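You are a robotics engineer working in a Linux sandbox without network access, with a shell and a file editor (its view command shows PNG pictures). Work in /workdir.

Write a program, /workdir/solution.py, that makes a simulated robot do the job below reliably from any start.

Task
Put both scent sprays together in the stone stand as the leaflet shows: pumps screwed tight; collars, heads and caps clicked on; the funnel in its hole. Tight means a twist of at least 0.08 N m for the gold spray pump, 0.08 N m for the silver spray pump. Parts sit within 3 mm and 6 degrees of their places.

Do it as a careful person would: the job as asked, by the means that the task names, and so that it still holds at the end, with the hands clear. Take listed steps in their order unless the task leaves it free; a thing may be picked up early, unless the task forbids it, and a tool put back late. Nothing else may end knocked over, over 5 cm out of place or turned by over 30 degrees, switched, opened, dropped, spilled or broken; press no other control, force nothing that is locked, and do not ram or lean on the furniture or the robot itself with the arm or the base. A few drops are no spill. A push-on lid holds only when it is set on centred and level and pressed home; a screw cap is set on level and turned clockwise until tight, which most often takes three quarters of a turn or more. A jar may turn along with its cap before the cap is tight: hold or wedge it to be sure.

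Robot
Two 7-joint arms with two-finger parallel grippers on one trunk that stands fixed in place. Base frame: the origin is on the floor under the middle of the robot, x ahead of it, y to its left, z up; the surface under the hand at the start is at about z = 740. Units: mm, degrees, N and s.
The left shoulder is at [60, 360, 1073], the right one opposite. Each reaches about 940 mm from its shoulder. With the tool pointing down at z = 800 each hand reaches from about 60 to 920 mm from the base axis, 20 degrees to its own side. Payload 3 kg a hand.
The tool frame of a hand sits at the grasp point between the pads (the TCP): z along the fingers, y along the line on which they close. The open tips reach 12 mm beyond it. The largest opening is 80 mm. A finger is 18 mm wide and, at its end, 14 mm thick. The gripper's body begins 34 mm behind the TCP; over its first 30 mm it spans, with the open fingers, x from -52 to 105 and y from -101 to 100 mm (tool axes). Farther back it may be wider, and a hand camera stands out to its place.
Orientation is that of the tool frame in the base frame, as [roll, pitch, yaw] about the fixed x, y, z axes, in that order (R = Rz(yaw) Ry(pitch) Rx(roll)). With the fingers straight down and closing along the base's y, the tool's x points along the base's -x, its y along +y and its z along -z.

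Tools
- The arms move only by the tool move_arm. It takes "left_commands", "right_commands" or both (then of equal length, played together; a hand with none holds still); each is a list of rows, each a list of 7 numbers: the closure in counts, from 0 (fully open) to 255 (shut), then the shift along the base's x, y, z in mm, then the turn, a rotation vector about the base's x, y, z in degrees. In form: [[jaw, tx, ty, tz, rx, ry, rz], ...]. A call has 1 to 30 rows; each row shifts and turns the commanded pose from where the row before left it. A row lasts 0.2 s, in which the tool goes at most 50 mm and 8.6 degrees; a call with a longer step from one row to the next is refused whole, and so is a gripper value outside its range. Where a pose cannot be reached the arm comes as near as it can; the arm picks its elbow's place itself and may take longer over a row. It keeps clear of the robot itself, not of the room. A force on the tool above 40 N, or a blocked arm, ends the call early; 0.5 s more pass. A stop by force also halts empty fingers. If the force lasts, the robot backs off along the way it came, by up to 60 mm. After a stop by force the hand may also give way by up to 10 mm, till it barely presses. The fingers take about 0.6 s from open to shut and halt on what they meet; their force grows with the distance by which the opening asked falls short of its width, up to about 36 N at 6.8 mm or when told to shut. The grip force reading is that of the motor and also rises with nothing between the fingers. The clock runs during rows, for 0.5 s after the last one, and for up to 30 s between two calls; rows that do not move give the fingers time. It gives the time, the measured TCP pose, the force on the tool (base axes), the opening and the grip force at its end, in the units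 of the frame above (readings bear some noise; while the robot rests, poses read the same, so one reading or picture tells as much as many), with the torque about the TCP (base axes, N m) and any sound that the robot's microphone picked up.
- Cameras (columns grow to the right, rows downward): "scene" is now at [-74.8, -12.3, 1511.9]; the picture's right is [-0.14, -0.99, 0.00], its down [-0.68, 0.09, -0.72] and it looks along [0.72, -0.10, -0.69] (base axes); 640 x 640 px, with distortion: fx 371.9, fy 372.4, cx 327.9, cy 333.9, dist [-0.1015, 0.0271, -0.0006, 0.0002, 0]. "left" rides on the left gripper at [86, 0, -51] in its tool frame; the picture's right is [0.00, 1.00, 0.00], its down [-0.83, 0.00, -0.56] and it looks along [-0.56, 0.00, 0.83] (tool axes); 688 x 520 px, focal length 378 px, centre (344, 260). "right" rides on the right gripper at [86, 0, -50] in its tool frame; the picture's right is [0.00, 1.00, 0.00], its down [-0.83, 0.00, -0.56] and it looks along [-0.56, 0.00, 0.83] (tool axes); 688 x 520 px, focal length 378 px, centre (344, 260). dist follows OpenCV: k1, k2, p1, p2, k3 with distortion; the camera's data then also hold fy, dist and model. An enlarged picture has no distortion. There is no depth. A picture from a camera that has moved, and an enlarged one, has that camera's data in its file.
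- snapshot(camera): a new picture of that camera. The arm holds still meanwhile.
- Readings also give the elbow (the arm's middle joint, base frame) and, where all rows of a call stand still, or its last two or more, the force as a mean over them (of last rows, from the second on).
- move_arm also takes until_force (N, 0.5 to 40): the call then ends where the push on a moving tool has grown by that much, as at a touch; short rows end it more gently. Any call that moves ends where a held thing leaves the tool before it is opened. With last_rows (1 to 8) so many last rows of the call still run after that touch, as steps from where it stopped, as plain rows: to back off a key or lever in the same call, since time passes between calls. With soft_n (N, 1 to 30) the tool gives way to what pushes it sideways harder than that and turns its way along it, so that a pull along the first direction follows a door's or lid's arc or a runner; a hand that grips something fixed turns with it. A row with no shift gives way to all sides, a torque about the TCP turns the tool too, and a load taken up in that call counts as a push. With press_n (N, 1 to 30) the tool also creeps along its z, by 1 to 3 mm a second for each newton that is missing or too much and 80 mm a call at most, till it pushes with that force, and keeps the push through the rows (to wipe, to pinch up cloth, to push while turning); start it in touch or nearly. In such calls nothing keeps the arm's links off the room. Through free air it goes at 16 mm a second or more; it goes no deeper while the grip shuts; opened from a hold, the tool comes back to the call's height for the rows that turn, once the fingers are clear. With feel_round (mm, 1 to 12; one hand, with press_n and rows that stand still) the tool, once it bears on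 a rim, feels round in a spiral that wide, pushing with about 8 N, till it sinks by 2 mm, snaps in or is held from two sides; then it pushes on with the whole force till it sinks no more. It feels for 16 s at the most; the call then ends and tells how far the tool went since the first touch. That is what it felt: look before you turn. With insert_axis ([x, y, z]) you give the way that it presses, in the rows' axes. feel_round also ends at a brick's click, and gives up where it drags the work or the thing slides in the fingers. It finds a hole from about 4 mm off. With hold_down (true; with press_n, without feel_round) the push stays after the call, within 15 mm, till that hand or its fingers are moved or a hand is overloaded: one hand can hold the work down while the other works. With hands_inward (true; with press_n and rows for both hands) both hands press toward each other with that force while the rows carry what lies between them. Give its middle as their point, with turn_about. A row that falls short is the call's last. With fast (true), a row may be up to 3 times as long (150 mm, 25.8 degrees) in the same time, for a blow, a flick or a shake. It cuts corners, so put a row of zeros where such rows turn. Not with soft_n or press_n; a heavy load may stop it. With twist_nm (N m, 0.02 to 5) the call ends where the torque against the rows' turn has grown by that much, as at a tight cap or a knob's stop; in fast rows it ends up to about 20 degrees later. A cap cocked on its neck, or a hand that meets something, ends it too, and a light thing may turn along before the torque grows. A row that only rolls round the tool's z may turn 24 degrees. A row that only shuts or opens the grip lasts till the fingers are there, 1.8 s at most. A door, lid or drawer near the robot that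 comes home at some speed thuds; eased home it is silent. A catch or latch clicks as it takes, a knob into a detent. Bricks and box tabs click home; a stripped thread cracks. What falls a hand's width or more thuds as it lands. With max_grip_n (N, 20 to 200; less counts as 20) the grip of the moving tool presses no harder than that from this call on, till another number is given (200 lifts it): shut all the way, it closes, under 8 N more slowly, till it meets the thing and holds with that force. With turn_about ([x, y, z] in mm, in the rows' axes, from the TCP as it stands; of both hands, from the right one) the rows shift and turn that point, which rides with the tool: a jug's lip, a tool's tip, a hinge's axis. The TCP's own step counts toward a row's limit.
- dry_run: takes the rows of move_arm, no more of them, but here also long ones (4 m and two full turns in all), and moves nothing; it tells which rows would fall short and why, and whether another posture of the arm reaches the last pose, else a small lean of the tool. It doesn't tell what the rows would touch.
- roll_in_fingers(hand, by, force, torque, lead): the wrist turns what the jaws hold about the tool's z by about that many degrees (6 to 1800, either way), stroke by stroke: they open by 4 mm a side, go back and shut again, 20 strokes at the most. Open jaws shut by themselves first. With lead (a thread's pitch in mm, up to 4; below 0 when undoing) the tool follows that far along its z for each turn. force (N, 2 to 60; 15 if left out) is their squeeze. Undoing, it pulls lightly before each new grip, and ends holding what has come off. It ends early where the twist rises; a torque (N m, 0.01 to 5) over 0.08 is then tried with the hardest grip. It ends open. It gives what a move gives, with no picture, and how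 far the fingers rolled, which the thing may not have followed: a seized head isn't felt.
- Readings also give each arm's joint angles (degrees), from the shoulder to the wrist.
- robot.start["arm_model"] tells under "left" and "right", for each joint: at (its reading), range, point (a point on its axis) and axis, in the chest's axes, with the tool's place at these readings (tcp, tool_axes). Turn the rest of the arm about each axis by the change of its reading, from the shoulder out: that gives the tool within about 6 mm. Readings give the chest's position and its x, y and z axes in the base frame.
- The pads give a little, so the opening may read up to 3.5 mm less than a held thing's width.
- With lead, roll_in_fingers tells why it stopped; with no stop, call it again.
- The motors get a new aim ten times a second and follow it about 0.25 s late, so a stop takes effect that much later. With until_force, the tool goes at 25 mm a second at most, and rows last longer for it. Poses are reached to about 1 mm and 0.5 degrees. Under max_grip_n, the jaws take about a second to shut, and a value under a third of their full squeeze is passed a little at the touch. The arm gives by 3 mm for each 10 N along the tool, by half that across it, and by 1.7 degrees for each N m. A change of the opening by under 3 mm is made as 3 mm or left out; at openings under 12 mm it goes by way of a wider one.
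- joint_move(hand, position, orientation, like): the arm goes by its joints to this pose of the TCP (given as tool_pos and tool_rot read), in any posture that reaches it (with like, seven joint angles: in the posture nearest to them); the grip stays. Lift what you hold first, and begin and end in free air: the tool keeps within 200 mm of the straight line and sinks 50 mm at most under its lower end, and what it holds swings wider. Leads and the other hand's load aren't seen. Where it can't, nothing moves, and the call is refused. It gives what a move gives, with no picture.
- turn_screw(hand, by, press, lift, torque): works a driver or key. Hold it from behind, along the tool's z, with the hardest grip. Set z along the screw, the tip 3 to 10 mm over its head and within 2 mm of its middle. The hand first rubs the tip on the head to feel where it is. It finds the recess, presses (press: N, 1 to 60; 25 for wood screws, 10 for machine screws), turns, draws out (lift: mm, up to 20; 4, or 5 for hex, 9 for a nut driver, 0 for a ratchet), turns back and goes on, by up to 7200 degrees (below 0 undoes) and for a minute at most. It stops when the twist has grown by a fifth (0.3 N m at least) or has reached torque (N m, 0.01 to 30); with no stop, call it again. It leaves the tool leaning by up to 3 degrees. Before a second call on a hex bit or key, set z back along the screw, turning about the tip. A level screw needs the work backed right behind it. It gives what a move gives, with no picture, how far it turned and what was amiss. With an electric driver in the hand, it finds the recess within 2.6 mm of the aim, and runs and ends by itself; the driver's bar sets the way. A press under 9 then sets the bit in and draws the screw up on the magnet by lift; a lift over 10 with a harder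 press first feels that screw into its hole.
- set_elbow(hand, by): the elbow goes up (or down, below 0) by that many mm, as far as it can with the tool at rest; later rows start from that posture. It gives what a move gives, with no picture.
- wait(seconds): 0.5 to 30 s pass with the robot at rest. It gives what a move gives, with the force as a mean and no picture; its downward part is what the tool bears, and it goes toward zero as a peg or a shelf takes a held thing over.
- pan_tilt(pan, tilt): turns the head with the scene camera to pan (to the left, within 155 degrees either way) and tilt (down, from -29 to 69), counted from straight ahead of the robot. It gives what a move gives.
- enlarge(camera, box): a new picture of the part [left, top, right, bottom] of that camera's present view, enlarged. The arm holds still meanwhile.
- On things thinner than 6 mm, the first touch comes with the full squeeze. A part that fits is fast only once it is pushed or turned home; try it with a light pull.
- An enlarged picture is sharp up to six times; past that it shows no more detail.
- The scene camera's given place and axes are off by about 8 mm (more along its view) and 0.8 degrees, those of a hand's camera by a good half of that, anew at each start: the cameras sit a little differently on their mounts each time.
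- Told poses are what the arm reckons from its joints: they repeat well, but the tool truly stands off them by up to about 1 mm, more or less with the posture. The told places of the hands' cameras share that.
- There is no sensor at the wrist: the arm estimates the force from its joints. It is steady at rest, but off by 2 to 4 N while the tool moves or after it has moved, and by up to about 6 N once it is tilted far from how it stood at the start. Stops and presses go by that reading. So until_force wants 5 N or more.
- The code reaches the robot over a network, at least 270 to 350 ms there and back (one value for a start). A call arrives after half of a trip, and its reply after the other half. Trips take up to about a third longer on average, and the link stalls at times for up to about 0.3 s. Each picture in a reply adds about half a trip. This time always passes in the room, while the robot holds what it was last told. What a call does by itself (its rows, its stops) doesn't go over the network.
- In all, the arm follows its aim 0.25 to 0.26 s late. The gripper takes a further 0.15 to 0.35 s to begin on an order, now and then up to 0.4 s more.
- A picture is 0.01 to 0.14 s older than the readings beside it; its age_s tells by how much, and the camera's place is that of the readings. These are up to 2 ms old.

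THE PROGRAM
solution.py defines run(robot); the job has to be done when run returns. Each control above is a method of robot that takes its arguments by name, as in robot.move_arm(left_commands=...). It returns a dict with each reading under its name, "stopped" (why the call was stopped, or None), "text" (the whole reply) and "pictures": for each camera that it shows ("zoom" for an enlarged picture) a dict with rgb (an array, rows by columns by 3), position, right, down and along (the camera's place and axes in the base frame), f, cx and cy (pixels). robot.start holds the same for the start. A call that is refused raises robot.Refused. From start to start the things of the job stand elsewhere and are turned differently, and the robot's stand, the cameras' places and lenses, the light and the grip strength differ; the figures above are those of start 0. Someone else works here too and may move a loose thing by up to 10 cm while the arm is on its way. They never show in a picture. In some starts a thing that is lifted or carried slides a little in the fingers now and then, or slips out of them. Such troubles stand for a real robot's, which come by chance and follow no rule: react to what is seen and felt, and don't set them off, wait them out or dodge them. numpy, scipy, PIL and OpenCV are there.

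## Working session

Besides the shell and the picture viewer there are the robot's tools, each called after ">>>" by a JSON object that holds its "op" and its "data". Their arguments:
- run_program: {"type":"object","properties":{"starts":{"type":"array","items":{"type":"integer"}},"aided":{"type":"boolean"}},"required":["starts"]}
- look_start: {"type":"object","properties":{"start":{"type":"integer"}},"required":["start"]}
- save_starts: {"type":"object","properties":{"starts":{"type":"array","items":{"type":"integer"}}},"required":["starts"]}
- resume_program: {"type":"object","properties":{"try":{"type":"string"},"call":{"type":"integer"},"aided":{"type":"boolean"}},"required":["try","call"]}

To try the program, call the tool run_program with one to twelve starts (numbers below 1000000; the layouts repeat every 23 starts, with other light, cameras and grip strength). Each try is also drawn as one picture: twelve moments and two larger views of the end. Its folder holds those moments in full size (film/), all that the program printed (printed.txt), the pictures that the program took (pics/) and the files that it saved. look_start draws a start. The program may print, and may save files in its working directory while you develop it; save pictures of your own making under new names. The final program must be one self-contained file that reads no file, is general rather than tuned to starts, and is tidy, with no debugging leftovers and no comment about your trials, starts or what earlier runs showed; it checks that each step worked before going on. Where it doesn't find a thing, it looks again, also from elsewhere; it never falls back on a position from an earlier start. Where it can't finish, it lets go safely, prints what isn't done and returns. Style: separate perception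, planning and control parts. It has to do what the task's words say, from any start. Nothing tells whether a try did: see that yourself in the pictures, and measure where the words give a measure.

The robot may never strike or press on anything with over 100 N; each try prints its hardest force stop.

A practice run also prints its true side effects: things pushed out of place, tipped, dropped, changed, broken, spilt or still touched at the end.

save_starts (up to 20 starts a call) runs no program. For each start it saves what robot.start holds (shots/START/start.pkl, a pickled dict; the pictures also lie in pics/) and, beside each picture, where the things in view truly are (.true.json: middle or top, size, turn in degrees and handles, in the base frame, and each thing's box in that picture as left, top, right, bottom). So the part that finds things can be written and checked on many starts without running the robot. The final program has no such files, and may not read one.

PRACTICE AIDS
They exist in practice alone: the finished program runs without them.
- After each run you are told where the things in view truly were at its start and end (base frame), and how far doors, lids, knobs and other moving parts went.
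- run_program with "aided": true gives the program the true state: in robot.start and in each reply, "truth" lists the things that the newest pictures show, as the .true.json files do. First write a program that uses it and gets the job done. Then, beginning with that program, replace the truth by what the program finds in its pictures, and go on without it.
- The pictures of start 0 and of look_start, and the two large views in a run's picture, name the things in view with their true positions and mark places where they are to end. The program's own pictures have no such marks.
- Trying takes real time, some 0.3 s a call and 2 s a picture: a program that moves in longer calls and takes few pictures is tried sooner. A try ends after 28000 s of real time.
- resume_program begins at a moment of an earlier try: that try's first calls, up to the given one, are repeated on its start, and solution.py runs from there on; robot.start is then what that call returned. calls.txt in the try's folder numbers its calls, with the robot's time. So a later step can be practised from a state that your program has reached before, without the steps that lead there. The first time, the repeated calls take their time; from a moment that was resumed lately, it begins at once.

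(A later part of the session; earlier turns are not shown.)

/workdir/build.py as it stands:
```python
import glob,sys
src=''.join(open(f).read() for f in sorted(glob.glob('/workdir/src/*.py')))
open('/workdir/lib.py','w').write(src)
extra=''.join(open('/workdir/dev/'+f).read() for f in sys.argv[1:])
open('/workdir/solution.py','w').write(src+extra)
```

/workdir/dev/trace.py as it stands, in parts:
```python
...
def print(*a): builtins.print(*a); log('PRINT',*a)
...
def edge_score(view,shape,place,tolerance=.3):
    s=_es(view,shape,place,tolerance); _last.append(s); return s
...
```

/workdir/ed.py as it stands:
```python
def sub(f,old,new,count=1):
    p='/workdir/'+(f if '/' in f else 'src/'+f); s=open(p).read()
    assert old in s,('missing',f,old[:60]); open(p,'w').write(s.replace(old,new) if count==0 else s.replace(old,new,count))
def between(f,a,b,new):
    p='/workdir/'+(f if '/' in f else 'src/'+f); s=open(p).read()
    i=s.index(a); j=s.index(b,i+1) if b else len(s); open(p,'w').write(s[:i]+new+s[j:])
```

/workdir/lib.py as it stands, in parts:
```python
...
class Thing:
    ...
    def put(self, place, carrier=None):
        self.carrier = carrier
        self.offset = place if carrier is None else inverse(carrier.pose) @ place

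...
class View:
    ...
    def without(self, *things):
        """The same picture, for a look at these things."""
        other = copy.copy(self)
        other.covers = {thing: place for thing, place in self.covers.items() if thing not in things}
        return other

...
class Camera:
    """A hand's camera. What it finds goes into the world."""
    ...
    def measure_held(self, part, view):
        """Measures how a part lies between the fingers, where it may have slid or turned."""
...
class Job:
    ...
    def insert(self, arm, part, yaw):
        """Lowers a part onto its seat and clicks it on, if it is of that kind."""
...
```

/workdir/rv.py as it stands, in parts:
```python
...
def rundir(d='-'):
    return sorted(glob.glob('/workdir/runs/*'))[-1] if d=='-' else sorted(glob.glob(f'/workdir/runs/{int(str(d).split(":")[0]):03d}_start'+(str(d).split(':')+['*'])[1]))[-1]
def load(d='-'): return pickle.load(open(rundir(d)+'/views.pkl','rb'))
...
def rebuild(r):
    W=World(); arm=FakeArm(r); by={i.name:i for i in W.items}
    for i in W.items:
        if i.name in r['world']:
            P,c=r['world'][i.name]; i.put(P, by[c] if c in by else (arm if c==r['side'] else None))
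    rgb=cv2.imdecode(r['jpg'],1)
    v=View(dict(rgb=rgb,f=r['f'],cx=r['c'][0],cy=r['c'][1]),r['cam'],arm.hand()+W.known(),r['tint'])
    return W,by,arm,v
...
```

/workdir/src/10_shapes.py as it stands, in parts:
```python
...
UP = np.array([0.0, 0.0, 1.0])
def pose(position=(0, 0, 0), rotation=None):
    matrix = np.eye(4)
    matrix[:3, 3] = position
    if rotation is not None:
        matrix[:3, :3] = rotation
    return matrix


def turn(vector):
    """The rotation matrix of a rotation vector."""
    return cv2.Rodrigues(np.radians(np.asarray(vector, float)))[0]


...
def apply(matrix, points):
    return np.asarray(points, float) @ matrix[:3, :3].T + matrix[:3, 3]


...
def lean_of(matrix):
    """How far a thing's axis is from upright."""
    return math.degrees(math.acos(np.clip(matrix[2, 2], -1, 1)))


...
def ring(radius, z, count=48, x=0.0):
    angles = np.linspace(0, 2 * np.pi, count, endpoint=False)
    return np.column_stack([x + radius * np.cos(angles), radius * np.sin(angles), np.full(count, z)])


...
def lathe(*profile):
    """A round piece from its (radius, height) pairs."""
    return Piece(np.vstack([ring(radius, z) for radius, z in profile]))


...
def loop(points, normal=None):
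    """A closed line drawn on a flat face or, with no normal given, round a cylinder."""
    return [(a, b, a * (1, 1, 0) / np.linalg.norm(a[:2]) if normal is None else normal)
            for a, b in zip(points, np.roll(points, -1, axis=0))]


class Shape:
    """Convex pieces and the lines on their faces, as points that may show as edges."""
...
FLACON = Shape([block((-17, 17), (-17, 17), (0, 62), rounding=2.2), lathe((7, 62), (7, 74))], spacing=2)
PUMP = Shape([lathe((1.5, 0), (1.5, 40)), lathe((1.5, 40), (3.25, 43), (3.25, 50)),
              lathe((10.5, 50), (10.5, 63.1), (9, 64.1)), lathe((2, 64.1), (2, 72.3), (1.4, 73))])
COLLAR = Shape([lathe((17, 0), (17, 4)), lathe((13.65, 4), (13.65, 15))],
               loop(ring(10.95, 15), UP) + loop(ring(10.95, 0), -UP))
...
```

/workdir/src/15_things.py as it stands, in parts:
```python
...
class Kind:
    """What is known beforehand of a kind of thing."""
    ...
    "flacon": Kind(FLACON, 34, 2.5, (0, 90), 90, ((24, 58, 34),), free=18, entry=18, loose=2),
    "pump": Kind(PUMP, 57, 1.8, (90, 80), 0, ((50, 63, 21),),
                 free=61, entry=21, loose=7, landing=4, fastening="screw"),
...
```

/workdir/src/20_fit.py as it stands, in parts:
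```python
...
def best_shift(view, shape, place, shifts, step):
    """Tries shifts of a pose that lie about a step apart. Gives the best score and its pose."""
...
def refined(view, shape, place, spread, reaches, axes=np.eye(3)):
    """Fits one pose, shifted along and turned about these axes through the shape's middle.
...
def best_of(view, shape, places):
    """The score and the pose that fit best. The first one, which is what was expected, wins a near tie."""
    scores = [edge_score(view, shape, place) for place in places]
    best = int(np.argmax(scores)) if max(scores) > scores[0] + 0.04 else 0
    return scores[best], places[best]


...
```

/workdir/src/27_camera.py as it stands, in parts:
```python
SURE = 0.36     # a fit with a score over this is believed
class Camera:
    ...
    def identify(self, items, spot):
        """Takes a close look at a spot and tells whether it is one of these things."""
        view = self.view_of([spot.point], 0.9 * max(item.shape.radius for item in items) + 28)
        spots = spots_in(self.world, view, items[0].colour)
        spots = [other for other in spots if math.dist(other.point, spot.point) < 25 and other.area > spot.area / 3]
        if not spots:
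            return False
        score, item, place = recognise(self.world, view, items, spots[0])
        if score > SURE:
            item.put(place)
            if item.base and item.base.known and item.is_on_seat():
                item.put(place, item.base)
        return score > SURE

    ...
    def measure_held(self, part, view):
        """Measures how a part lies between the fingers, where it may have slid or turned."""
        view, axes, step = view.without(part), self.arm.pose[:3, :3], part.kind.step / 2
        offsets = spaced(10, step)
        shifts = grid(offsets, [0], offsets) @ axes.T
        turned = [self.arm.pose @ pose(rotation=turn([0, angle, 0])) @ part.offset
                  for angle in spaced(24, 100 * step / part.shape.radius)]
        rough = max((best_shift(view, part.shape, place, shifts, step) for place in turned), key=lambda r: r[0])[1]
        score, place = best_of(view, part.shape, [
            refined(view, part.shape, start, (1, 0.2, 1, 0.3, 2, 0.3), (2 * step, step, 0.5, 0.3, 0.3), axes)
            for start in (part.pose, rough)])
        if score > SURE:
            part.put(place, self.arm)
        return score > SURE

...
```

```bash
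cd /workdir && export OMP_NUM_THREADS=1 && python3 - <<'E'
from ed import *
between('10_shapes.py',"PUMP = Shape","COLLAR = Shape",'''PUMP = Shape([lathe((0.9, -0.7), (1.35, 0.3), (1.35, 40)), lathe((1.35, 40), (3.25, 43), (3.25, 56)),
              lathe((10.5, 50), (10.5, 63.1), (9, 64.1)), lathe((2, 64.1), (2, 72.3), (1.4, 73))],
             loop(ring(7.1, 50), -UP))
''')
sub('15_things.py','Kind(PUMP, 57, 1.8, (90, 80),','Kind(PUMP, 57, 1.8, (90,),')
E
python3 build.py trace.py; cat > tmp/d3.py <<'E'
import sys,time; sys.path.insert(0,'/workdir')
from rv import *
class C: pass
for run in sys.argv[1:]:
    V=load(run); out=[]
    for k,r in enumerate(V):
        f=[(n,P) for n,P in r['fits'] if 'pump' in n and r['world'].get(n,(0,0))[1]==r['side']]
        if f and (run!='25:4' or k<70 or k>90):
            W,by,arm,v=rebuild(r); p=by[f[0][0]]; c=C(); c.arm=arm; t=r['truth'][p.name]; o=p.offset; res=[]
            for a,d in ((0,0),(7,2),(-7,-3)):
                p.offset=pose((d,0,0),turn([0,a,0]))@o; ok=Camera.measure_held(c,p,v); 
                res.append(f"{math.copysign(lean_of(p.pose),p.pose[:3,2]@arm.pose[:3,0]*-np.sign(arm.pose[2,0]+1e-9)):.1f}")
            m=apply(p.pose,(0,0,36.5))
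            out.append(f"{k}:T{t['tilt']} {'/'.join(res)} s{edge_score(v.without(p),PUMP,p.pose):.2f} d{np.round(m-t['centre'],1).tolist()}")
    print(run,'\n  '+'\n  '.join(out[:3]+out[-5:-2] if run!='25:4' else out[5:]))
E
python3 tmp/d3.py 25:4 25:1 25:2 25:3
```

```text
25:4 
  50:T0 -0.5/-4.4/-0.4 s0.61 d[0.5, 0.2, 0.7]
  66:T9 -8.4/-8.4/-8.4 s0.60 d[-0.2, -0.5, 1.1]
  67:T9 -8.5/-8.4/-8.5 s0.63 d[-0.1, -0.0, 1.3]
  68:T9 -8.1/-8.1/-8.1 s0.65 d[-0.1, -0.2, 1.2]
  69:T8 -8.0/-7.9/-8.0 s0.64 d[-0.2, 0.2, 0.7]
  94:T11 -10.3/-10.3/-10.4 s0.59 d[0.2, 0.2, 1.2]
  96:T0 -0.4/-0.4/-0.4 s0.55 d[-0.1, -0.3, 0.5]
  97:T0 -0.4/-0.5/-0.9 s0.55 d[1.2, 1.9, 0.5]
  98:T0 -0.3/-0.5/-0.4 s0.61 d[-0.6, -0.5, 1.1]
25:1 
  46:T0 -0.7/-3.0/-0.8 s0.64 d[0.5, 0.7, 1.9]
  47:T0 -0.7/-0.7/-0.7 s0.61 d[-0.4, 0.6, 1.1]
  48:T0 -0.1/-0.1/-0.0 s0.62 d[0.3, 0.4, 1.6]
  68:T0 -0.9/-0.9/-1.1 s0.72 d[0.4, 0.1, 1.3]
  69:T0 -0.4/-0.4/-0.5 s0.65 d[0.1, 0.1, 0.3]
  70:T0 -1.0/-1.1/-1.1 s0.65 d[-0.0, 0.2, 1.3]
25:2 
  41:T0 -0.3/-0.4/-0.3 s0.60 d[0.3, -1.1, 0.4]
  42:T0 -0.4/-0.5/-0.5 s0.62 d[-0.1, -0.3, 0.3]
  43:T0 -1.9/-1.8/-1.9 s0.68 d[-0.9, -0.4, 0.5]
  64:T1 -0.5/-0.5/-0.5 s0.65 d[0.3, -0.3, 1.7]
  65:T0 -0.3/-0.2/-0.4 s0.70 d[1.4, 1.5, 1.0]
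  66:T0 -0.6/-0.6/-0.7 s0.70 d[1.4, 1.3, 0.9]
25:3 
  44:T0 -0.6/-0.7/-0.8 s0.59 d[-0.2, -0.9, 1.2]
  45:T1 -0.3/-0.4/-0.3 s0.61 d[0.3, 0.9, 0.8]
  46:T0 -0.7/-0.6/-0.7 s0.60 d[-0.5, -0.1, 1.6]
  57:T0 -0.2/-10.8/-3.5 s0.54 d[1.3, 7.4, -2.0]
  58:T0 -0.2/-3.8/-0.2 s0.55 d[-0.6, 0.2, 0.8]
  59:T0 -0.4/-4.2/-1.9 s0.58 d[0.7, 5.0, -0.9]
```

```bash
cd /workdir && export OMP_NUM_THREADS=1 && python3 - <<'E'
from ed import *
between('27_camera.py',"        rough = max((best_shift(view, part.shape, place, shifts","        if score > SURE:\n            part.put(place, self.arm)",'''        rough = sorted((best_shift(view, part.shape, place, shifts, step) for place in turned), key=lambda r: -r[0])
        score, place = best_of(view, part.shape, [
            refined(view, part.shape, start, (2, 0.2, 2, 0.3, 3, 0.3), (2 * step, step, step, 0.5, 0.3, 0.3), axes)
            for start in [part.pose] + [place for _, place in rough[:5]]])
''')
sub('20_fit.py',"max(scores) > scores[0] + 0.04","max(scores) > scores[0] + 0.025")
E
python3 build.py trace.py; python3 tmp/d3.py 25:4 25:1 25:3; python3 rv.py 25:3 57,59 2 600
```

```text
25:4 
  50:T0 -0.5/-1.9/-0.5 s0.61 d[0.1, 1.0, 0.9]
  66:T9 -8.4/-8.4/-8.4 s0.60 d[-0.2, -0.5, 1.1]
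  67:T9 -8.5/-8.5/-8.5 s0.63 d[-0.1, -0.0, 1.3]
  68:T9 -8.1/-8.1/-8.1 s0.65 d[0.1, 0.1, 1.2]
  69:T8 -7.6/-7.9/-8.0 s0.64 d[-0.1, 0.3, 0.8]
  94:T11 -10.4/-10.4/-10.4 s0.59 d[0.1, 0.2, 1.2]
  96:T0 -0.4/-0.4/-0.5 s0.55 d[-0.0, -0.2, 0.5]
  97:T0 -0.4/-0.4/-0.4 s0.57 d[0.1, -0.2, 1.4]
  98:T0 -0.4/-0.5/-0.5 s0.64 d[-0.1, 0.5, 0.8]
25:1 
  46:T0 -0.7/-0.8/-0.8 s0.63 d[0.7, 0.6, 1.9]
  47:T0 -0.7/-0.7/-0.7 s0.61 d[-0.3, 0.6, 1.2]
  48:T0 -0.1/-0.1/-0.0 s0.62 d[0.2, 0.4, 1.6]
  68:T0 -0.9/-0.9/-0.9 s0.73 d[-0.1, -0.4, 1.2]
  69:T0 -0.4/-0.3/-0.3 s0.65 d[-0.3, -0.3, 0.2]
  70:T0 -1.0/-0.9/-0.9 s0.65 d[-0.3, -0.0, 1.2]
25:3 
  44:T0 -0.6/-0.8/-0.8 s0.59 d[-0.2, -0.9, 1.2]
  45:T1 -0.3/-0.4/-0.4 s0.62 d[-0.7, -0.6, 1.4]
  46:T0 -6.2/-6.2/-6.2 s0.62 d[-0.4, 0.1, 0.6]
  57:T0 -5.8/-6.5/-6.8 s0.57 d[-0.3, 1.4, -0.6]
  58:T0 -6.1/-0.8/-5.9 s0.62 d[-0.6, 0.2, 0.1]
  59:T0 -6.0/-3.7/-5.8 s0.63 d[-0.5, 0.4, 0.1]
```

View /workdir/tmp/m.png

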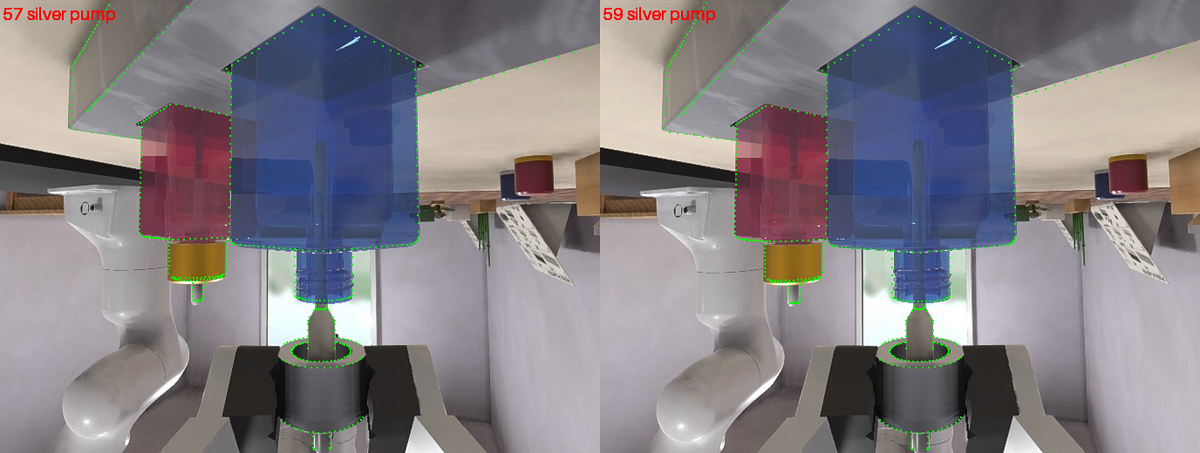

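```bash
cd /workdir && wc -l src/*.py && cat src/00_head.py src/10_shapes.py src/15_things.py
```

```text
   25 src/00_head.py
  237 src/10_shapes.py
  136 src/15_things.py
  229 src/20_fit.py
  121 src/25_find.py
  150 src/27_camera.py
  379 src/30_plan.py
  122 src/40_arm.py
  311 src/50_job.py
 1710 total
"""Puts two scent sprays together in their stone stand, as the leaflet shows.

The file has five parts:
  1. Shapes      what the things and the hand look like
  2. Perception  finds things in pictures by fitting these shapes to edges
  3. Planning    chooses arm, grip and way so that nothing is hit
  4. Control     moves the arms
  5. The job     the steps of the leaflet, each of them checked

Lengths are in mm and angles in degrees. A pose is a 4 x 4 matrix.
"""
import copy
import functools
import itertools
import math
from dataclasses import dataclass

import cv2
import numpy as np
from numpy.linalg import inv as inverse
from scipy.optimize import least_squares
from scipy.spatial import ConvexHull
from scipy.spatial.transform import Rotation


# =============================================================================
# 1. Shapes
# =============================================================================

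UP = np.array([0.0, 0.0, 1.0])


def pose(position=(0, 0, 0), rotation=None):
    matrix = np.eye(4)
    matrix[:3, 3] = position
    if rotation is not None:
        matrix[:3, :3] = rotation
    return matrix


def turn(vector):
    """The rotation matrix of a rotation vector."""
    return cv2.Rodrigues(np.radians(np.asarray(vector, float)))[0]


def turn_between(start, end):
    """The rotation vector that takes one orientation to another."""
    return Rotation.from_matrix(end[:3, :3] @ start[:3, :3].T).as_rotvec(degrees=True)


def spun(angle):
    return pose(rotation=turn([0, 0, angle]))


def nudged(matrix, change):
    """A pose shifted by change[:3] and turned about its origin by change[3:]."""
    return pose(matrix[:3, 3] + change[:3], turn(change[3:]) @ matrix[:3, :3])


def apply(matrix, points):
    return np.asarray(points, float) @ matrix[:3, :3].T + matrix[:3, 3]


def heading(vector):
    return math.degrees(math.atan2(vector[1], vector[0]))


def lean_of(matrix):
    """How far a thing's axis is from upright."""
    return math.degrees(math.acos(np.clip(matrix[2, 2], -1, 1)))


def wrapped(angle, period=360):
    return (angle + period / 2) % period - period / 2


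def ring(radius, z, count=48, x=0.0):
    angles = np.linspace(0, 2 * np.pi, count, endpoint=False)
    return np.column_stack([x + radius * np.cos(angles), radius * np.sin(angles), np.full(count, z)])


def along_line(start, end, spacing):
    """Evenly spaced points of a line, and its direction at each of them."""
    start, end = np.asarray(start, float), np.asarray(end, float)
    length = np.linalg.norm(end - start)
    count = max(1, round(length / spacing))
    shares = (np.arange(count) + 0.5) / count
    return start + shares[:, None] * (end - start), np.tile((end - start) / length, (count, 1))


class Piece:
    """A convex solid, given by its corners."""

    def __init__(self, corners):
        self.hull = ConvexHull(corners)
        self.corners = self.hull.points[self.hull.vertices]
        self.planes = np.unique(self.hull.equations.round(5), axis=0)

    def edges(self):
        """Each edge: its two ends and the normals of the faces that meet there."""
        normals = self.hull.equations[:, :3]
        for face, (corners, others) in enumerate(zip(self.hull.simplices, self.hull.neighbors)):
            for k, other in enumerate(others):
                if face < other and normals[face] @ normals[other] < 0.99999:
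                    yield *self.hull.points[np.delete(corners, k)], normals[face], normals[other]

    def distance(self, points):
        """About how far outside the piece the points lie; below zero inside."""
        return (points @ self.planes[:, :3].T + self.planes[:, 3]).max(axis=-1)

    def hides(self, points, eye, margin):
        """Whether the piece, grown by a margin, lies between the points and the eye."""
        at_point = points @ self.planes[:, :3].T + self.planes[:, 3] - margin
        rate = self.planes[:, :3] @ eye + self.planes[:, 3] - margin - at_point
        crossing = -at_point / np.where(np.abs(rate) < 1e-9, 1e-9, rate)
        enter = np.where(rate <= -1e-9, crossing, 0).max(axis=1)
        leave = np.where(rate > -1e-9, crossing, 1).min(axis=1)
        return np.maximum(enter, 0) < np.minimum(leave, 1)


def lathe(*profile):
    """A round piece from its (radius, height) pairs."""
    return Piece(np.vstack([ring(radius, z) for radius, z in profile]))


def spaced(reach, step):
    """Values a step apart, as far as 'reach' to either side of zero."""
    return step * np.arange(-round(reach / step), round(reach / step) + 1)


def grid(*values):
    """All combinations of the values, one in each row."""
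    return np.stack(np.meshgrid(*values, indexing="ij"), axis=-1).reshape(-1, len(values)).astype(float)


def block(xs, ys, zs, rounding=0.0):
    corners = grid(*[(low + rounding, high - rounding) for low, high in (xs, ys, zs)])
    ways = grid(*[(-1, -0.4, 0, 0.4, 1)] * 3)
    ways = ways[np.abs(ways).max(axis=1) == 1]
    ways /= np.linalg.norm(ways, axis=1, keepdims=True)
    return Piece((corners[:, None] + rounding * ways).reshape(-1, 3) if rounding else corners)


def loft(*sections):
    """A piece from its level sections, each given as (xs, ys, z)."""
    return Piece(np.vstack([rectangle(*section) for section in sections]))


def prism(outline, ys):
    """A piece from its (x, z) outline."""
    return Piece([(x, y, z) for x, z in outline for y in ys])


def rectangle(xs, ys, z):
    return np.array([[xs[0], ys[0], z], [xs[1], ys[0], z], [xs[1], ys[1], z], [xs[0], ys[1], z]], float)


def loop(points, normal=None):
    """A closed line drawn on a flat face or, with no normal given, round a cylinder."""
    return [(a, b, a * (1, 1, 0) / np.linalg.norm(a[:2]) if normal is None else normal)
            for a, b in zip(points, np.roll(points, -1, axis=0))]


class Shape:
    """Convex pieces and the lines on their faces, as points that may show as edges."""

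    def __init__(self, pieces, lines=(), spacing=1.5):
        self.pieces, self.lines = pieces, lines
        edges = [(*edge, edge[2] @ edge[3] < 0.75) for piece in pieces for edge in piece.edges()]
        edges += [(a, b, normal, normal, True) for a, b, normal in lines]
        samples = [(point, tangent, *faces) for a, b, *faces in edges if math.dist(a, b) > 0.07 * spacing
                   for point, tangent in zip(*along_line(a, b, spacing))]
        self.points, self.tangents, self.normals, self.other_normals, self.sharp = map(np.array, zip(*samples))
        self.corners = np.vstack([piece.corners for piece in pieces] or [self.points])
        self.middle = (self.corners.min(axis=0) + self.corners.max(axis=0)) / 2
        self.radius = np.linalg.norm(self.corners - self.middle, axis=1).max()

    def visible(self, eye):
        """The indices of the edge points that show from an eye (in the shape's frame)."""
        rays = eye - self.points
        rays /= np.linalg.norm(rays, axis=1, keepdims=True)
        one, other = (rays * self.normals).sum(axis=1), (rays * self.other_normals).sum(axis=1)
        index = np.flatnonzero((one * other < 0) | ((np.minimum(one, other) > 0.12) & self.sharp))
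        return index[~self.hides(self.points[index], eye, -0.15)]

    def hides(self, points, eye, margin):
        """Whether the shape, grown by a margin, lies between the points and the eye."""
        rays, to_middle = points - eye, self.middle - eye
        shares = np.clip(rays @ to_middle / (rays * rays).sum(axis=1), 0, 1)
        near = np.linalg.norm(shares[:, None] * rays - to_middle, axis=1) < self.radius + 2 * max(margin, 0)
        hidden = np.zeros(len(points), bool)
        if near.any():
            for piece in self.pieces:
                hidden[near] |= piece.hides(points[near], eye, margin)
        return hidden


def skin(pieces, spacing):
    """Points about a spacing apart all over the surface of some pieces."""
    points = []
    for piece in pieces:
        for corners in piece.hull.points[piece.hull.simplices]:
            shares = grid(*[np.linspace(0, 1, 2 + int(np.ptp(corners, axis=0).max() / spacing * 2))] * 2)
            points.append(corners[0] + shares[shares.sum(axis=1) < 1.001] @ (corners[1:] - corners[0]))
    points = np.vstack(points)
    _, first = np.unique((points / spacing).round(), axis=0, return_index=True)
    return np.vstack([points[first]] + [piece.corners for piece in pieces if len(piece.corners) < 20])


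def joined(members, spacing=1.5):
    """One shape made of several (shape, pose) pairs."""
    return Shape([Piece(apply(place, piece.corners)) for shape, place in members for piece in shape.pieces],
                 [(*apply(place, [a, b]), place[:3, :3] @ normal)
                  for shape, place in members for a, b, normal in shape.lines], spacing)


# Each thing's frame has its origin in the middle of its foot, with z up its axis.
POCKET_PLACES, POCKET_SIDES, POCKET_FLOOR = (-52.0, 18.0), np.array([-17.8, 17.8]), 8.0
HOLE_PLACE, STAND_HEIGHT, RACK_HEIGHT, SPOUT = 70.0, 26.0, 57.5, 15.0

STAND = Shape([block((-95, 95), (-36, 36), (0, STAND_HEIGHT))],
              [line for x in POCKET_PLACES for line in loop(rectangle(x + POCKET_SIDES, POCKET_SIDES, STAND_HEIGHT), UP)]
              + loop(ring(3.6, STAND_HEIGHT, 16, HOLE_PLACE), UP), spacing=3)
RACK = Shape([block((-80, 80), (-20, 20), (0, RACK_HEIGHT))], spacing=3)
LEAFLET = Shape([prism([(-96, 5), (53, 265), (96, 0), (-92, 0)], (-210, 210))],
                loop(apply(pose((-96, 0, 5), turn([0, -60.2, 0])), rectangle((22, 68), (-196, -74), 0.2)),
                     turn([0, -60.2, 0]) @ UP), spacing=6)
FLACON = Shape([block((-17, 17), (-17, 17), (0, 62), rounding=2.2), lathe((7, 62), (7, 74))], spacing=2)
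PUMP = Shape([lathe((0.9, -0.7), (1.35, 0.3), (1.35, 40)), lathe((1.35, 40), (3.25, 43), (3.25, 56)),
              lathe((10.5, 50), (10.5, 63.1), (9, 64.1)), lathe((2, 64.1), (2, 72.3), (1.4, 73))],
             loop(ring(7.1, 50), -UP))
COLLAR = Shape([lathe((17, 0), (17, 4)), lathe((13.65, 4), (13.65, 15))],
               loop(ring(10.95, 15), UP) + loop(ring(10.95, 0), -UP))
HEAD = Shape([lathe((7, 0), (7, 15), (6, 16))], loop(ring(2.3, 0, 16), -UP), spacing=1)
CAP = Shape([lathe((17, 0), (17, 35), (15, 37))], loop(ring(17, 5)) + loop(ring(14, 0), -UP))
FUNNEL = Shape([lathe((3, 0), (3, 15)), lathe((3, 15), (15, 28), (15, 36))], loop(ring(14.2, 36), UP))

# The hand in the tool frame. A finger is given with its pad's face at y = 0.
PAD_MIDDLE, PAD_HALF = 2.2, 8.75
FINGER = Shape([prism([(-9, -7), (9, -7), (9, 9), (7, 11.5), (-7, 11.5), (-9, 9)], (0, 14.3)),
                loft(((-9.5, 9.5), (8, 15.5), -7), ((-12, 12), (21, 31), -35))], spacing=4)
PALM = Shape([loft(((-18, 18), (-101, 101), -34), ((-27, 27), (-103, 103), -60), ((-32, 32), (-103, 103), -112)),
              block((-53, -25), (-17, 17), (-84, -44))], spacing=20)
HAND_BODY = PALM.pieces + [prism([(90, -50), (112, -75), (92, -92), (70, -66)], (-17, 17)),    # the camera
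                           prism([(25, -90), (25, -106), (85, -84), (78, -70)], (-12, 12))]    # its bracket
FINGER_LINES = np.array([[(-8.47, 0.49, -6.86), (-8.76, 7.47, -6.9)], [(-7, 7.96, -7.29), (9, 7.97, -7.28)],
                         [(8.73, 9.42, -6.03), (8.76, 9.42, 6.47)], [(7.27, 1.03, 9.39), (7.6, 9.02, 9.32)],
                         [(-8.77, 0.09, -6.39), (-8.71, 0, -0.99)], [(9.21, 8.44, -8.32), (10.88, 21.22, -30.28)],
                         [(-8.77, 8.33, -8.17), (-11.5, 21.52, -30.07)], [(9, 16.15, -8.19), (11.51, 28.37, -30.14)]])


def finger_poses(opening):
    """Where the two fingers are in the tool frame."""
    return [spun(angle) @ pose((0, opening / 2, 0)) for angle in (0, 180)]


def finger_marks(opening):
    """The fingers' lines that a hand's camera sees, in the tool frame."""
    return Shape([], [(*((line + (0, opening / 2, 0)) * (1, side, 1)), np.array([1.0, 0, 0]))
                      for line in FINGER_LINES for side in (1, -1)], spacing=0.8)


TABLE = 740.0
WORK_AREA = np.array([[260.0, -660.0], [1060.0, 660.0]])


@dataclass(frozen=True)
class Kind:
    """What is known beforehand of a kind of thing."""
    shape: Shape
    hub: float              # height of the middle of its coloured bulk
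    step: float             # how finely to search for it
    leans: tuple = (0,)     # how its axis can lean when it rests on a flat top
    period: float = 0       # the turn about its axis after which it looks the same; 0 if round
    zones: tuple = ()       # (from, to, width): where along its axis it can be gripped
    free: float = 0         # over its seat by this much, it is clear of everything
    entry: float = 0        # over its seat by this much, it may catch on a rim
    loose: float = 0        # over its seat by this much at most, it has gone in
    landing: float = 0      # over its seat by this much, it is let go
    fastening: str = "rest"


KINDS = {
    "leaflet": Kind(LEAFLET, 130, 8, period=360),
    "stand": Kind(STAND, 20, 4, period=360),
    "rack": Kind(RACK, 35, 5, period=180),
    "flacon": Kind(FLACON, 34, 2.5, (0, 90), 90, ((24, 58, 34),), free=18, entry=18, loose=2),
    "pump": Kind(PUMP, 57, 1.8, (90,), 0, ((50, 63, 21),),
                 free=61, entry=21, loose=7, landing=4, fastening="screw"),
    "collar": Kind(COLLAR, 7, 1.5, (0, 107, 180), 0, ((4, 15, 27.3), (0, 4, 34)),
                   free=24, entry=15, loose=9, fastening="click"),
    "head": Kind(HEAD, 9, 1.0, (0, 90, 180), 0, ((0, 15, 14),), free=8, entry=7, loose=8, fastening="click"),
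    "cap": Kind(CAP, 21, 2.0, (0, 90, 180), 0, ((3, 35, 34),), free=30, entry=11, loose=7, fastening="click"),
    "funnel": Kind(FUNNEL, 31, 1.5, (67, 180), 0, ((28, 36, 30),), free=15, entry=15, loose=2),
}


def resting(kind, xy, level, yaw, lean):
    """The pose of a thing that rests on a level with its hub over xy."""
    rotation = turn([0, 0, yaw]) @ turn([0, lean, 0])
    hub = rotation[:, 2] * kind.hub
    return pose((xy[0] - hub[0], xy[1] - hub[1], level - (kind.shape.corners @ rotation[2]).min()), rotation)


class Thing:
    """Something in the room. Its pose is kept relative to what carries it, if anything does."""

    def __init__(self, shape, carrier=None, offset=None):
        self.shape, self.carrier, self.offset = shape, carrier, offset

    @property
    def known(self):
        return self.offset is not None and (self.carrier is None or self.carrier.known)

    @property
    def pose(self):
        return self.offset if self.carrier is None else self.carrier.pose @ self.offset

    def put(self, place, carrier=None):
        self.carrier = carrier
        self.offset = place if carrier is None else inverse(carrier.pose) @ place

    def rides_on(self, other):
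        return self.carrier is not None and (self.carrier is other or self.carrier.rides_on(other))


class Item(Thing):
    """A thing of the job. A part has a seat: a position on its base."""

    def __init__(self, name, colour, base=None, seat=None):
        self.name, self.colour, self.kind = name, colour, KINDS[name.split()[-1]]
        super().__init__(self.kind.shape)
        self.base, self.seat = base, seat
        self.last_pose = None
        self.locked = False     # it was heard to snap or felt to be tight, or needs neither
        self.fastened = False   # and was then seen in its place

    @property
    def hub(self):
        return apply(self.pose, (0, 0, self.kind.hub))

    @property
    def top(self):
        return apply(self.pose, self.shape.corners)[:, 2].max()

    @property
    def bottom(self):
        return apply(self.pose, self.shape.corners)[:, 2].min()

    @property
    def goal(self):
        return self.base.pose @ pose(self.seat)

    def off_seat(self):
        """How far it is beside its seat, how far above it, and how much it leans."""
        miss = self.pose[:3, 3] - self.goal[:3, 3]
        return math.hypot(*miss[:2]), miss[2], lean_of(self.pose)

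    def is_on_seat(self):
        """Whether it has gone into or onto its seat, fastened or not."""
        beside, above, lean = self.off_seat()
        return beside < 2.5 and -3 < above < self.kind.loose + 1.5 and lean < 12

    def lose(self):
        if self.known:
            self.last_pose = self.pose
        self.carrier = self.offset = None


class World:
    """The things on the table. The parts are listed in the order of the leaflet's steps."""

    def __init__(self):
        self.leaflet, self.rack, self.stand = Item("leaflet", None), Item("rack", "gold"), Item("stone stand", "grey")
        pink = Item("pink flacon", "red", self.stand, (POCKET_PLACES[0], 0, POCKET_FLOOR))
        blue = Item("blue flacon", "blue", self.stand, (POCKET_PLACES[1], 0, POCKET_FLOOR))
        self.parts = [pink, blue]
        for kind, height in (("pump", 13), ("collar", 62), ("head", 79)):
            self.parts += [Item("gold " + kind, "gold", pink, (0, 0, height)),
                           Item("silver " + kind, "grey", blue, (0, 0, height))]
        self.parts += [Item("red cap", "red", pink, (0, 0, 66)), Item("blue cap", "blue", blue, (0, 0, 66)),
                       Item("funnel", "grey", self.stand, (HOLE_PLACE, 0, STAND_HEIGHT - SPOUT))]
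        self.items = [self.leaflet, self.rack, self.stand] + self.parts

    def known(self):
        return [item for item in self.items if item.known]

    def with_riders(self, item):
        return [item] + [other for other in self.items if other.rides_on(item)]

    def whole(self, item):
        """The shape of a thing together with all that sits on it."""
        members = [(item.shape, pose())]
        for rider in self.with_riders(item)[1:]:
            members.append((rider.shape, rider.offset if rider.carrier is item else rider.carrier.offset @ rider.offset))
        return joined(members, max(item.kind.step / 1.6, 1.5)) if members[1:] else item.shape
```

```bash
cd /workdir && cat src/50_job.py
```

```text
# =============================================================================
# 5. The job
# =============================================================================

TIGHT = 0.2     # N m: well over the 0.08 that is asked for
PITCH = 2.0
LOOKOUTS = np.array([[540, 190, 1040, 0, 8], [430, 150, 1040, 0, -8], [660, 330, 1040, -10, 0], [520, 380, 1000, 20, -5],
                     [620, 40, 1040, -40, 0], [400, 60, 1000, -50, -15], [640, 420, 960, -70, 10]], float)


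class Job:
    def __init__(self, robot):
        self.world = World()
        self.arms = [Arm(robot, side) for side in ("left", "right")]
        self.cameras = {arm: Camera(arm, self.world) for arm in self.arms}
        self.planner = Planner(self.world, self.arms)
        self.troubles = (Setback, robot.Refused)
        self.aim = None     # the arm at work and the pose that it is going for

    # ---- getting about

    def travel(self, arm, goal):
        """Takes a hand over the goal, and as far down to it as is free. The other hand makes way."""
        for other in self.arms:
            if other is not arm:
                self.park(other)
        self.fly(arm, goal)

    def park(self, arm):
        if math.dist(arm.spec[:3], arm.reach.rest[:3]) > 20:
            self.fly(arm, arm.reach.rest)
        if arm.twisted:
            arm.untangle()

    def fly(self, arm, goal):
        part = self.held_by(arm)
        load = apply(part.offset, part.shape.corners) if part else None
        way = self.planner.route(arm, arm.spec, goal, part, load)
        if not arm.can_follow(way):
            arm.untangle()
            way = self.planner.route(arm, arm.spec, goal, part, load)
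        if way[0][2] > arm.spec[2] + 3:
            arm.rise(way[0][2] - arm.spec[2], 15)
        if not part:
            arm.jaw = 0
        arm.move(way[1])

    def held_by(self, arm):
        return next((part for part in self.world.parts if part.carrier is arm), None)

    # ---- looking

    def prepare(self):
        """Calibrates both cameras on their fingers and takes a first look."""
        for arm, camera in self.cameras.items():
            for lookout in LOOKOUTS[1:4]:
                if camera.calibrate():
                    break
                arm.move(arm.reach.on_side(lookout))
            camera.overview()

    def survey(self):
        """Looks over the table, from one place after another, till nothing is missing."""
        lost = [item.last_pose for item in self.world.items if not item.known and item.last_pose is not None]
        views = [(arm, arm.reach.on_side(lookout)) for lookout in LOOKOUTS for arm in self.arms]
        if lost:
            views.sort(key=lambda view: math.dist(view[1][:2] + (60, 0), lost[0][:2, 3]))
        for arm, lookout in views:
            if all(item.known for item in self.world.items):
                return
            if not any(self.held_by(other) for other in self.arms if other is not arm):
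                try:
                    self.travel(arm, lookout)
                except self.troubles as trouble:
                    print(trouble)
                self.cameras[arm].scan(self.cameras[arm].overview())

    def look_for(self, arm, item):
        """Finds a thing anew from where the hand is, and looks again till it keeps its place."""
        camera = self.cameras[arm]
        for _ in range(4):
            item.lose()
            camera.scan(camera.view())
            if not item.known:
                break
            for _ in range(2):
                moved = camera.track(item)
                if moved is not None and moved < 1.5:
                    return
        raise Setback(f"the {item.name} isn't where it was")

    # ---- the steps for one part

    def approach(self, part):
        """Takes a hand over a part and looks at it, till the plan fits what is seen. Gives that plan."""
        for _ in range(4):
            move = self.planner.plan(part)
            if move is None:
                raise Setback("there is no way to take it")
            self.aim = move.arm, move.start
            self.travel(move.arm, raised(move.start, part.top + 45 - move.start[2]))
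            expected = move.grip_pose(part)
            if part.carrier is part.base:
                self.inspect(move.arm, part)
            else:
                self.look_for(move.arm, part)
            change = difference(move.grip_pose(part), expected)
            if np.linalg.norm(change[:3]) < 6 and np.abs(change[3:]).max() < 5:
                return move
        raise Setback("it keeps lying otherwise than planned")

    def take(self, part, move):
        """Grips a part as planned."""
        arm, camera, seated = move.arm, self.cameras[move.arm], part.carrier is part.base
        arm.open_to(move.grip.width + Planner.SPREAD)
        arm.move(raised(move.grip_pose(part), part.top + 22 - move.grip_pose(part)[2]), step=20)
        for _ in range(3):
            touched = arm.feel_to(move.grip_pose(part))
            if touched and arm.spec[2] > move.grip_pose(part)[2] + 2:
                raise Setback("the fingers met something on the way down")
            if not seated and camera.track(part) is None:
                part.lose()
                raise Setback("it isn't between the fingers")
            miss = move.grip_pose(part) - arm.spec
            if np.linalg.norm(miss[:3]) < 1.2 or touched:
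                break
        arm.open_to(0)
        if not (0.6 * move.grip.width if move.aim == "away" else move.grip.width - 4) < arm.opening < move.grip.width + 1.5:
            part.lose()
            raise Setback(f"the fingers shut to {arm.opening} mm, not on the part")
        place = part.pose.copy()
        place[:3, 3] -= arm.pose[:3, 1] * ((part.hub - arm.pose[:3, 3]) @ arm.pose[:3, 1])
        part.put(place, arm)
        arm.sounds.clear()

    def deliver(self, arm, part):
        """Carries a held part over its seat, if this hand can put it there. Gives the hand's yaw, or None."""
        camera = self.cameras[arm]
        for _ in range(3):
            move = self.planner.plan(part, ["seat"]) if self.world.stand.known else None
            if move is None:
                return None
            self.travel(arm, raised(move.end, part.kind.free + 14))
            self.aim = arm, move.end
            view, goal, offset = camera.view(), part.goal, part.offset
            if camera.track(self.world.stand, view) is None:
                self.find_stand(arm)
            elif not camera.measure_held(part, camera.view_of(apply(part.pose, part.shape.corners), 14)):
                return None
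            elif (math.dist(goal[:3, 3], part.goal[:3, 3]) < 5 and math.dist(offset[:3, 3], part.offset[:3, 3]) < 3
                  and np.linalg.norm(turn_between(offset, part.offset)) < 5):
                return move.end[3] + move.grip.spin
        return None

    def find_stand(self, arm):
        self.world.stand.lose()
        self.survey()

    def line_up(self, arm, part, yaw, height, tolerance):
        """Holds a part over its seat, correcting by pictures that show both."""
        camera = self.cameras[arm]
        for _ in range(5):
            spec = Grip.of_held(part, arm.opening).specs(facing_near(part.kind, part.goal, yaw))[0]
            if arm.feel_to(raised(spec, height)):
                arm.rise(4)
            view = camera.view_of_seat(part)
            if not camera.measure_held(part, view):
                raise Setback("it can't be made out between the fingers")
            if not camera.track_seat(part, view.with_moved(part)):
                raise Setback("its seat isn't where it was")
            beside, above, lean = part.off_seat()
            if beside < tolerance and abs(above - height) < 1.5 and lean < 1.5:
                return

    def insert(self, arm, part, yaw):
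        """Lowers a part onto its seat and clicks it on, if it is of that kind."""
        kind = part.kind
        if kind.free > kind.entry:
            self.line_up(arm, part, yaw, kind.free + 4, 1.0)
        for attempt in range(4):
            self.line_up(arm, part, yaw, kind.entry + 3, 0.45)
            arm.lower(part.off_seat()[1] + 1.5, 1.5)
            if part.off_seat()[1] > kind.loose:
                arm.press(8, rows=5)
            if part.off_seat()[1] > (min(kind.loose, 5) if attempt else kind.loose):
                arm.press(10, feel_round=2.5)
            if part.off_seat()[1] < kind.loose and (kind.fastening != "click" or self.click(arm, part)):
                return
            arm.rise(kind.entry + 4 - part.off_seat()[1], 4)
        raise Setback("it doesn't go in")

    def click(self, arm, part):
        """Presses a held part till it snaps on. Tells whether it is home."""
        for force in (18, 28, 34):
            if not arm.heard("snap"):
                arm.press(force)
        arm.press(2, rows=5)
        part.locked |= arm.heard("snap") or part.off_seat()[1] < 1.5
        return part.locked

    def tighten(self, arm, part):
        """Screws a part down. The twist reading is rough, so it has to stop two fresh grips in a row."""
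        if part.locked:     # it stuck too high before: it is cocked on the neck
            arm.screw(-240, -PITCH, TIGHT)
        left, stops = 360 * (part.off_seat()[1] / PITCH + 1.2), 0
        for _ in range(12):
            following = left > 500
            rolled, stopped = arm.screw(round(left - 400) if following else 150, PITCH if following else 0.2, TIGHT)
            left, stops = left - rolled, stops + 1 if stopped and rolled < 16 else 0
            part.locked = stops == 2 or left < 0    # a weak grip only slips once the thread is at its end
            if part.locked:
                return

    def let_go(self, arm, part, base=None):
        """Opens the fingers and lifts the hand off."""
        part.put(part.pose, base)
        arm.open_to(arm.opening + Planner.LET_GO + 1)
        arm.rise(max(part.top + 20 - arm.pose[2, 3], 10), 8)

    def set_down(self, arm, part, spec=None):
        """Puts a held part down at a free place."""
        if spec is None:
            move = self.planner.plan(part, ["stopover"]) if self.world.stand.known else None
            places = self.planner.relief(part).free_places(1) or [part.hub[:2]]
            spec = move.end if move else arm.spec + (*(places[0] - part.hub[:2]), 0, 0, 0)
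        self.travel(arm, spec)
        arm.lower(part.bottom - TABLE + 1.5, 3)
        self.let_go(arm, part)

    def inspect(self, arm, part):
        """Looks whether a part is on its seat, and how high."""
        camera = self.cameras[arm]
        view = camera.view_of_seat(part)
        camera.track_seat(part, view)
        if not camera.measure_seated(part, view) or not part.is_on_seat():
            part.lose()
            self.world.stand.lose()
            raise Setback("it isn't on its seat")

    def advance(self, part):
        """Takes a part one move nearer to being fastened on its seat."""
        self.survey()
        for arm in self.arms:
            if arm.twisted:
                self.park(arm)
        if not (part.known and self.world.stand.known):
            raise Setback("it or the stand isn't found")
        move = self.approach(part)
        arm, was_seated = move.arm, part.carrier is part.base
        self.take(part, move)
        if move.aim != "seat":
            return self.set_down(arm, part, move.end)
        if not was_seated:
            yaw = self.deliver(arm, part)
            if yaw is None:
                return self.set_down(arm, part)
            part.locked = part.kind.fastening == "rest"
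            self.insert(arm, part, yaw)
        elif part.kind.fastening == "screw":
            self.tighten(arm, part)
        elif part.kind.fastening == "click":
            self.click(arm, part)
        self.let_go(arm, part, part.base)
        self.inspect(arm, part)
        _, above, lean = part.off_seat()
        if part.locked and above < 2.8 and lean < 4:
            part.fastened, part.offset = True, pose(part.seat)

    def recover(self):
        """Gets both hands empty and into free air."""
        for arm in self.arms:
            part = self.held_by(arm)
            if part:
                arm.open_to(0)
                if arm.opening < 5:
                    part.lose()
                else:
                    self.set_down(arm, part)
            elif arm.jaw == 255:
                arm.open_to(arm.opening + Planner.SPREAD)

    def attempt(self, step, *arguments):
        """Runs a step and tells whether it went well. If not, the pose that was being tried is shunned."""
        self.aim = None
        try:
            step(*arguments)
            return True
        except self.troubles as trouble:
            print(*[item.name + ":" for item in arguments if isinstance(item, Item)], trouble)
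            if self.aim:
                self.planner.shunned[self.aim[0]].append(self.aim[1])
            return False

    def assemble(self, part):
        for _ in range(14):
            if not part.fastened and self.attempt(self.recover):
                self.attempt(self.advance, part)
        return part.fastened

    def run(self):
        self.attempt(self.prepare)
        all(self.assemble(part) for part in self.world.parts)
        any(self.attempt(self.recover) for _ in range(3))
        for arm in self.arms:
            self.attempt(self.park, arm)
        undone = [part.name for part in self.world.parts if not part.fastened]
        print("Not done: " + ", ".join(undone) if undone else "Both sprays are put together.")


def run(robot):
    Job(robot).run()
```

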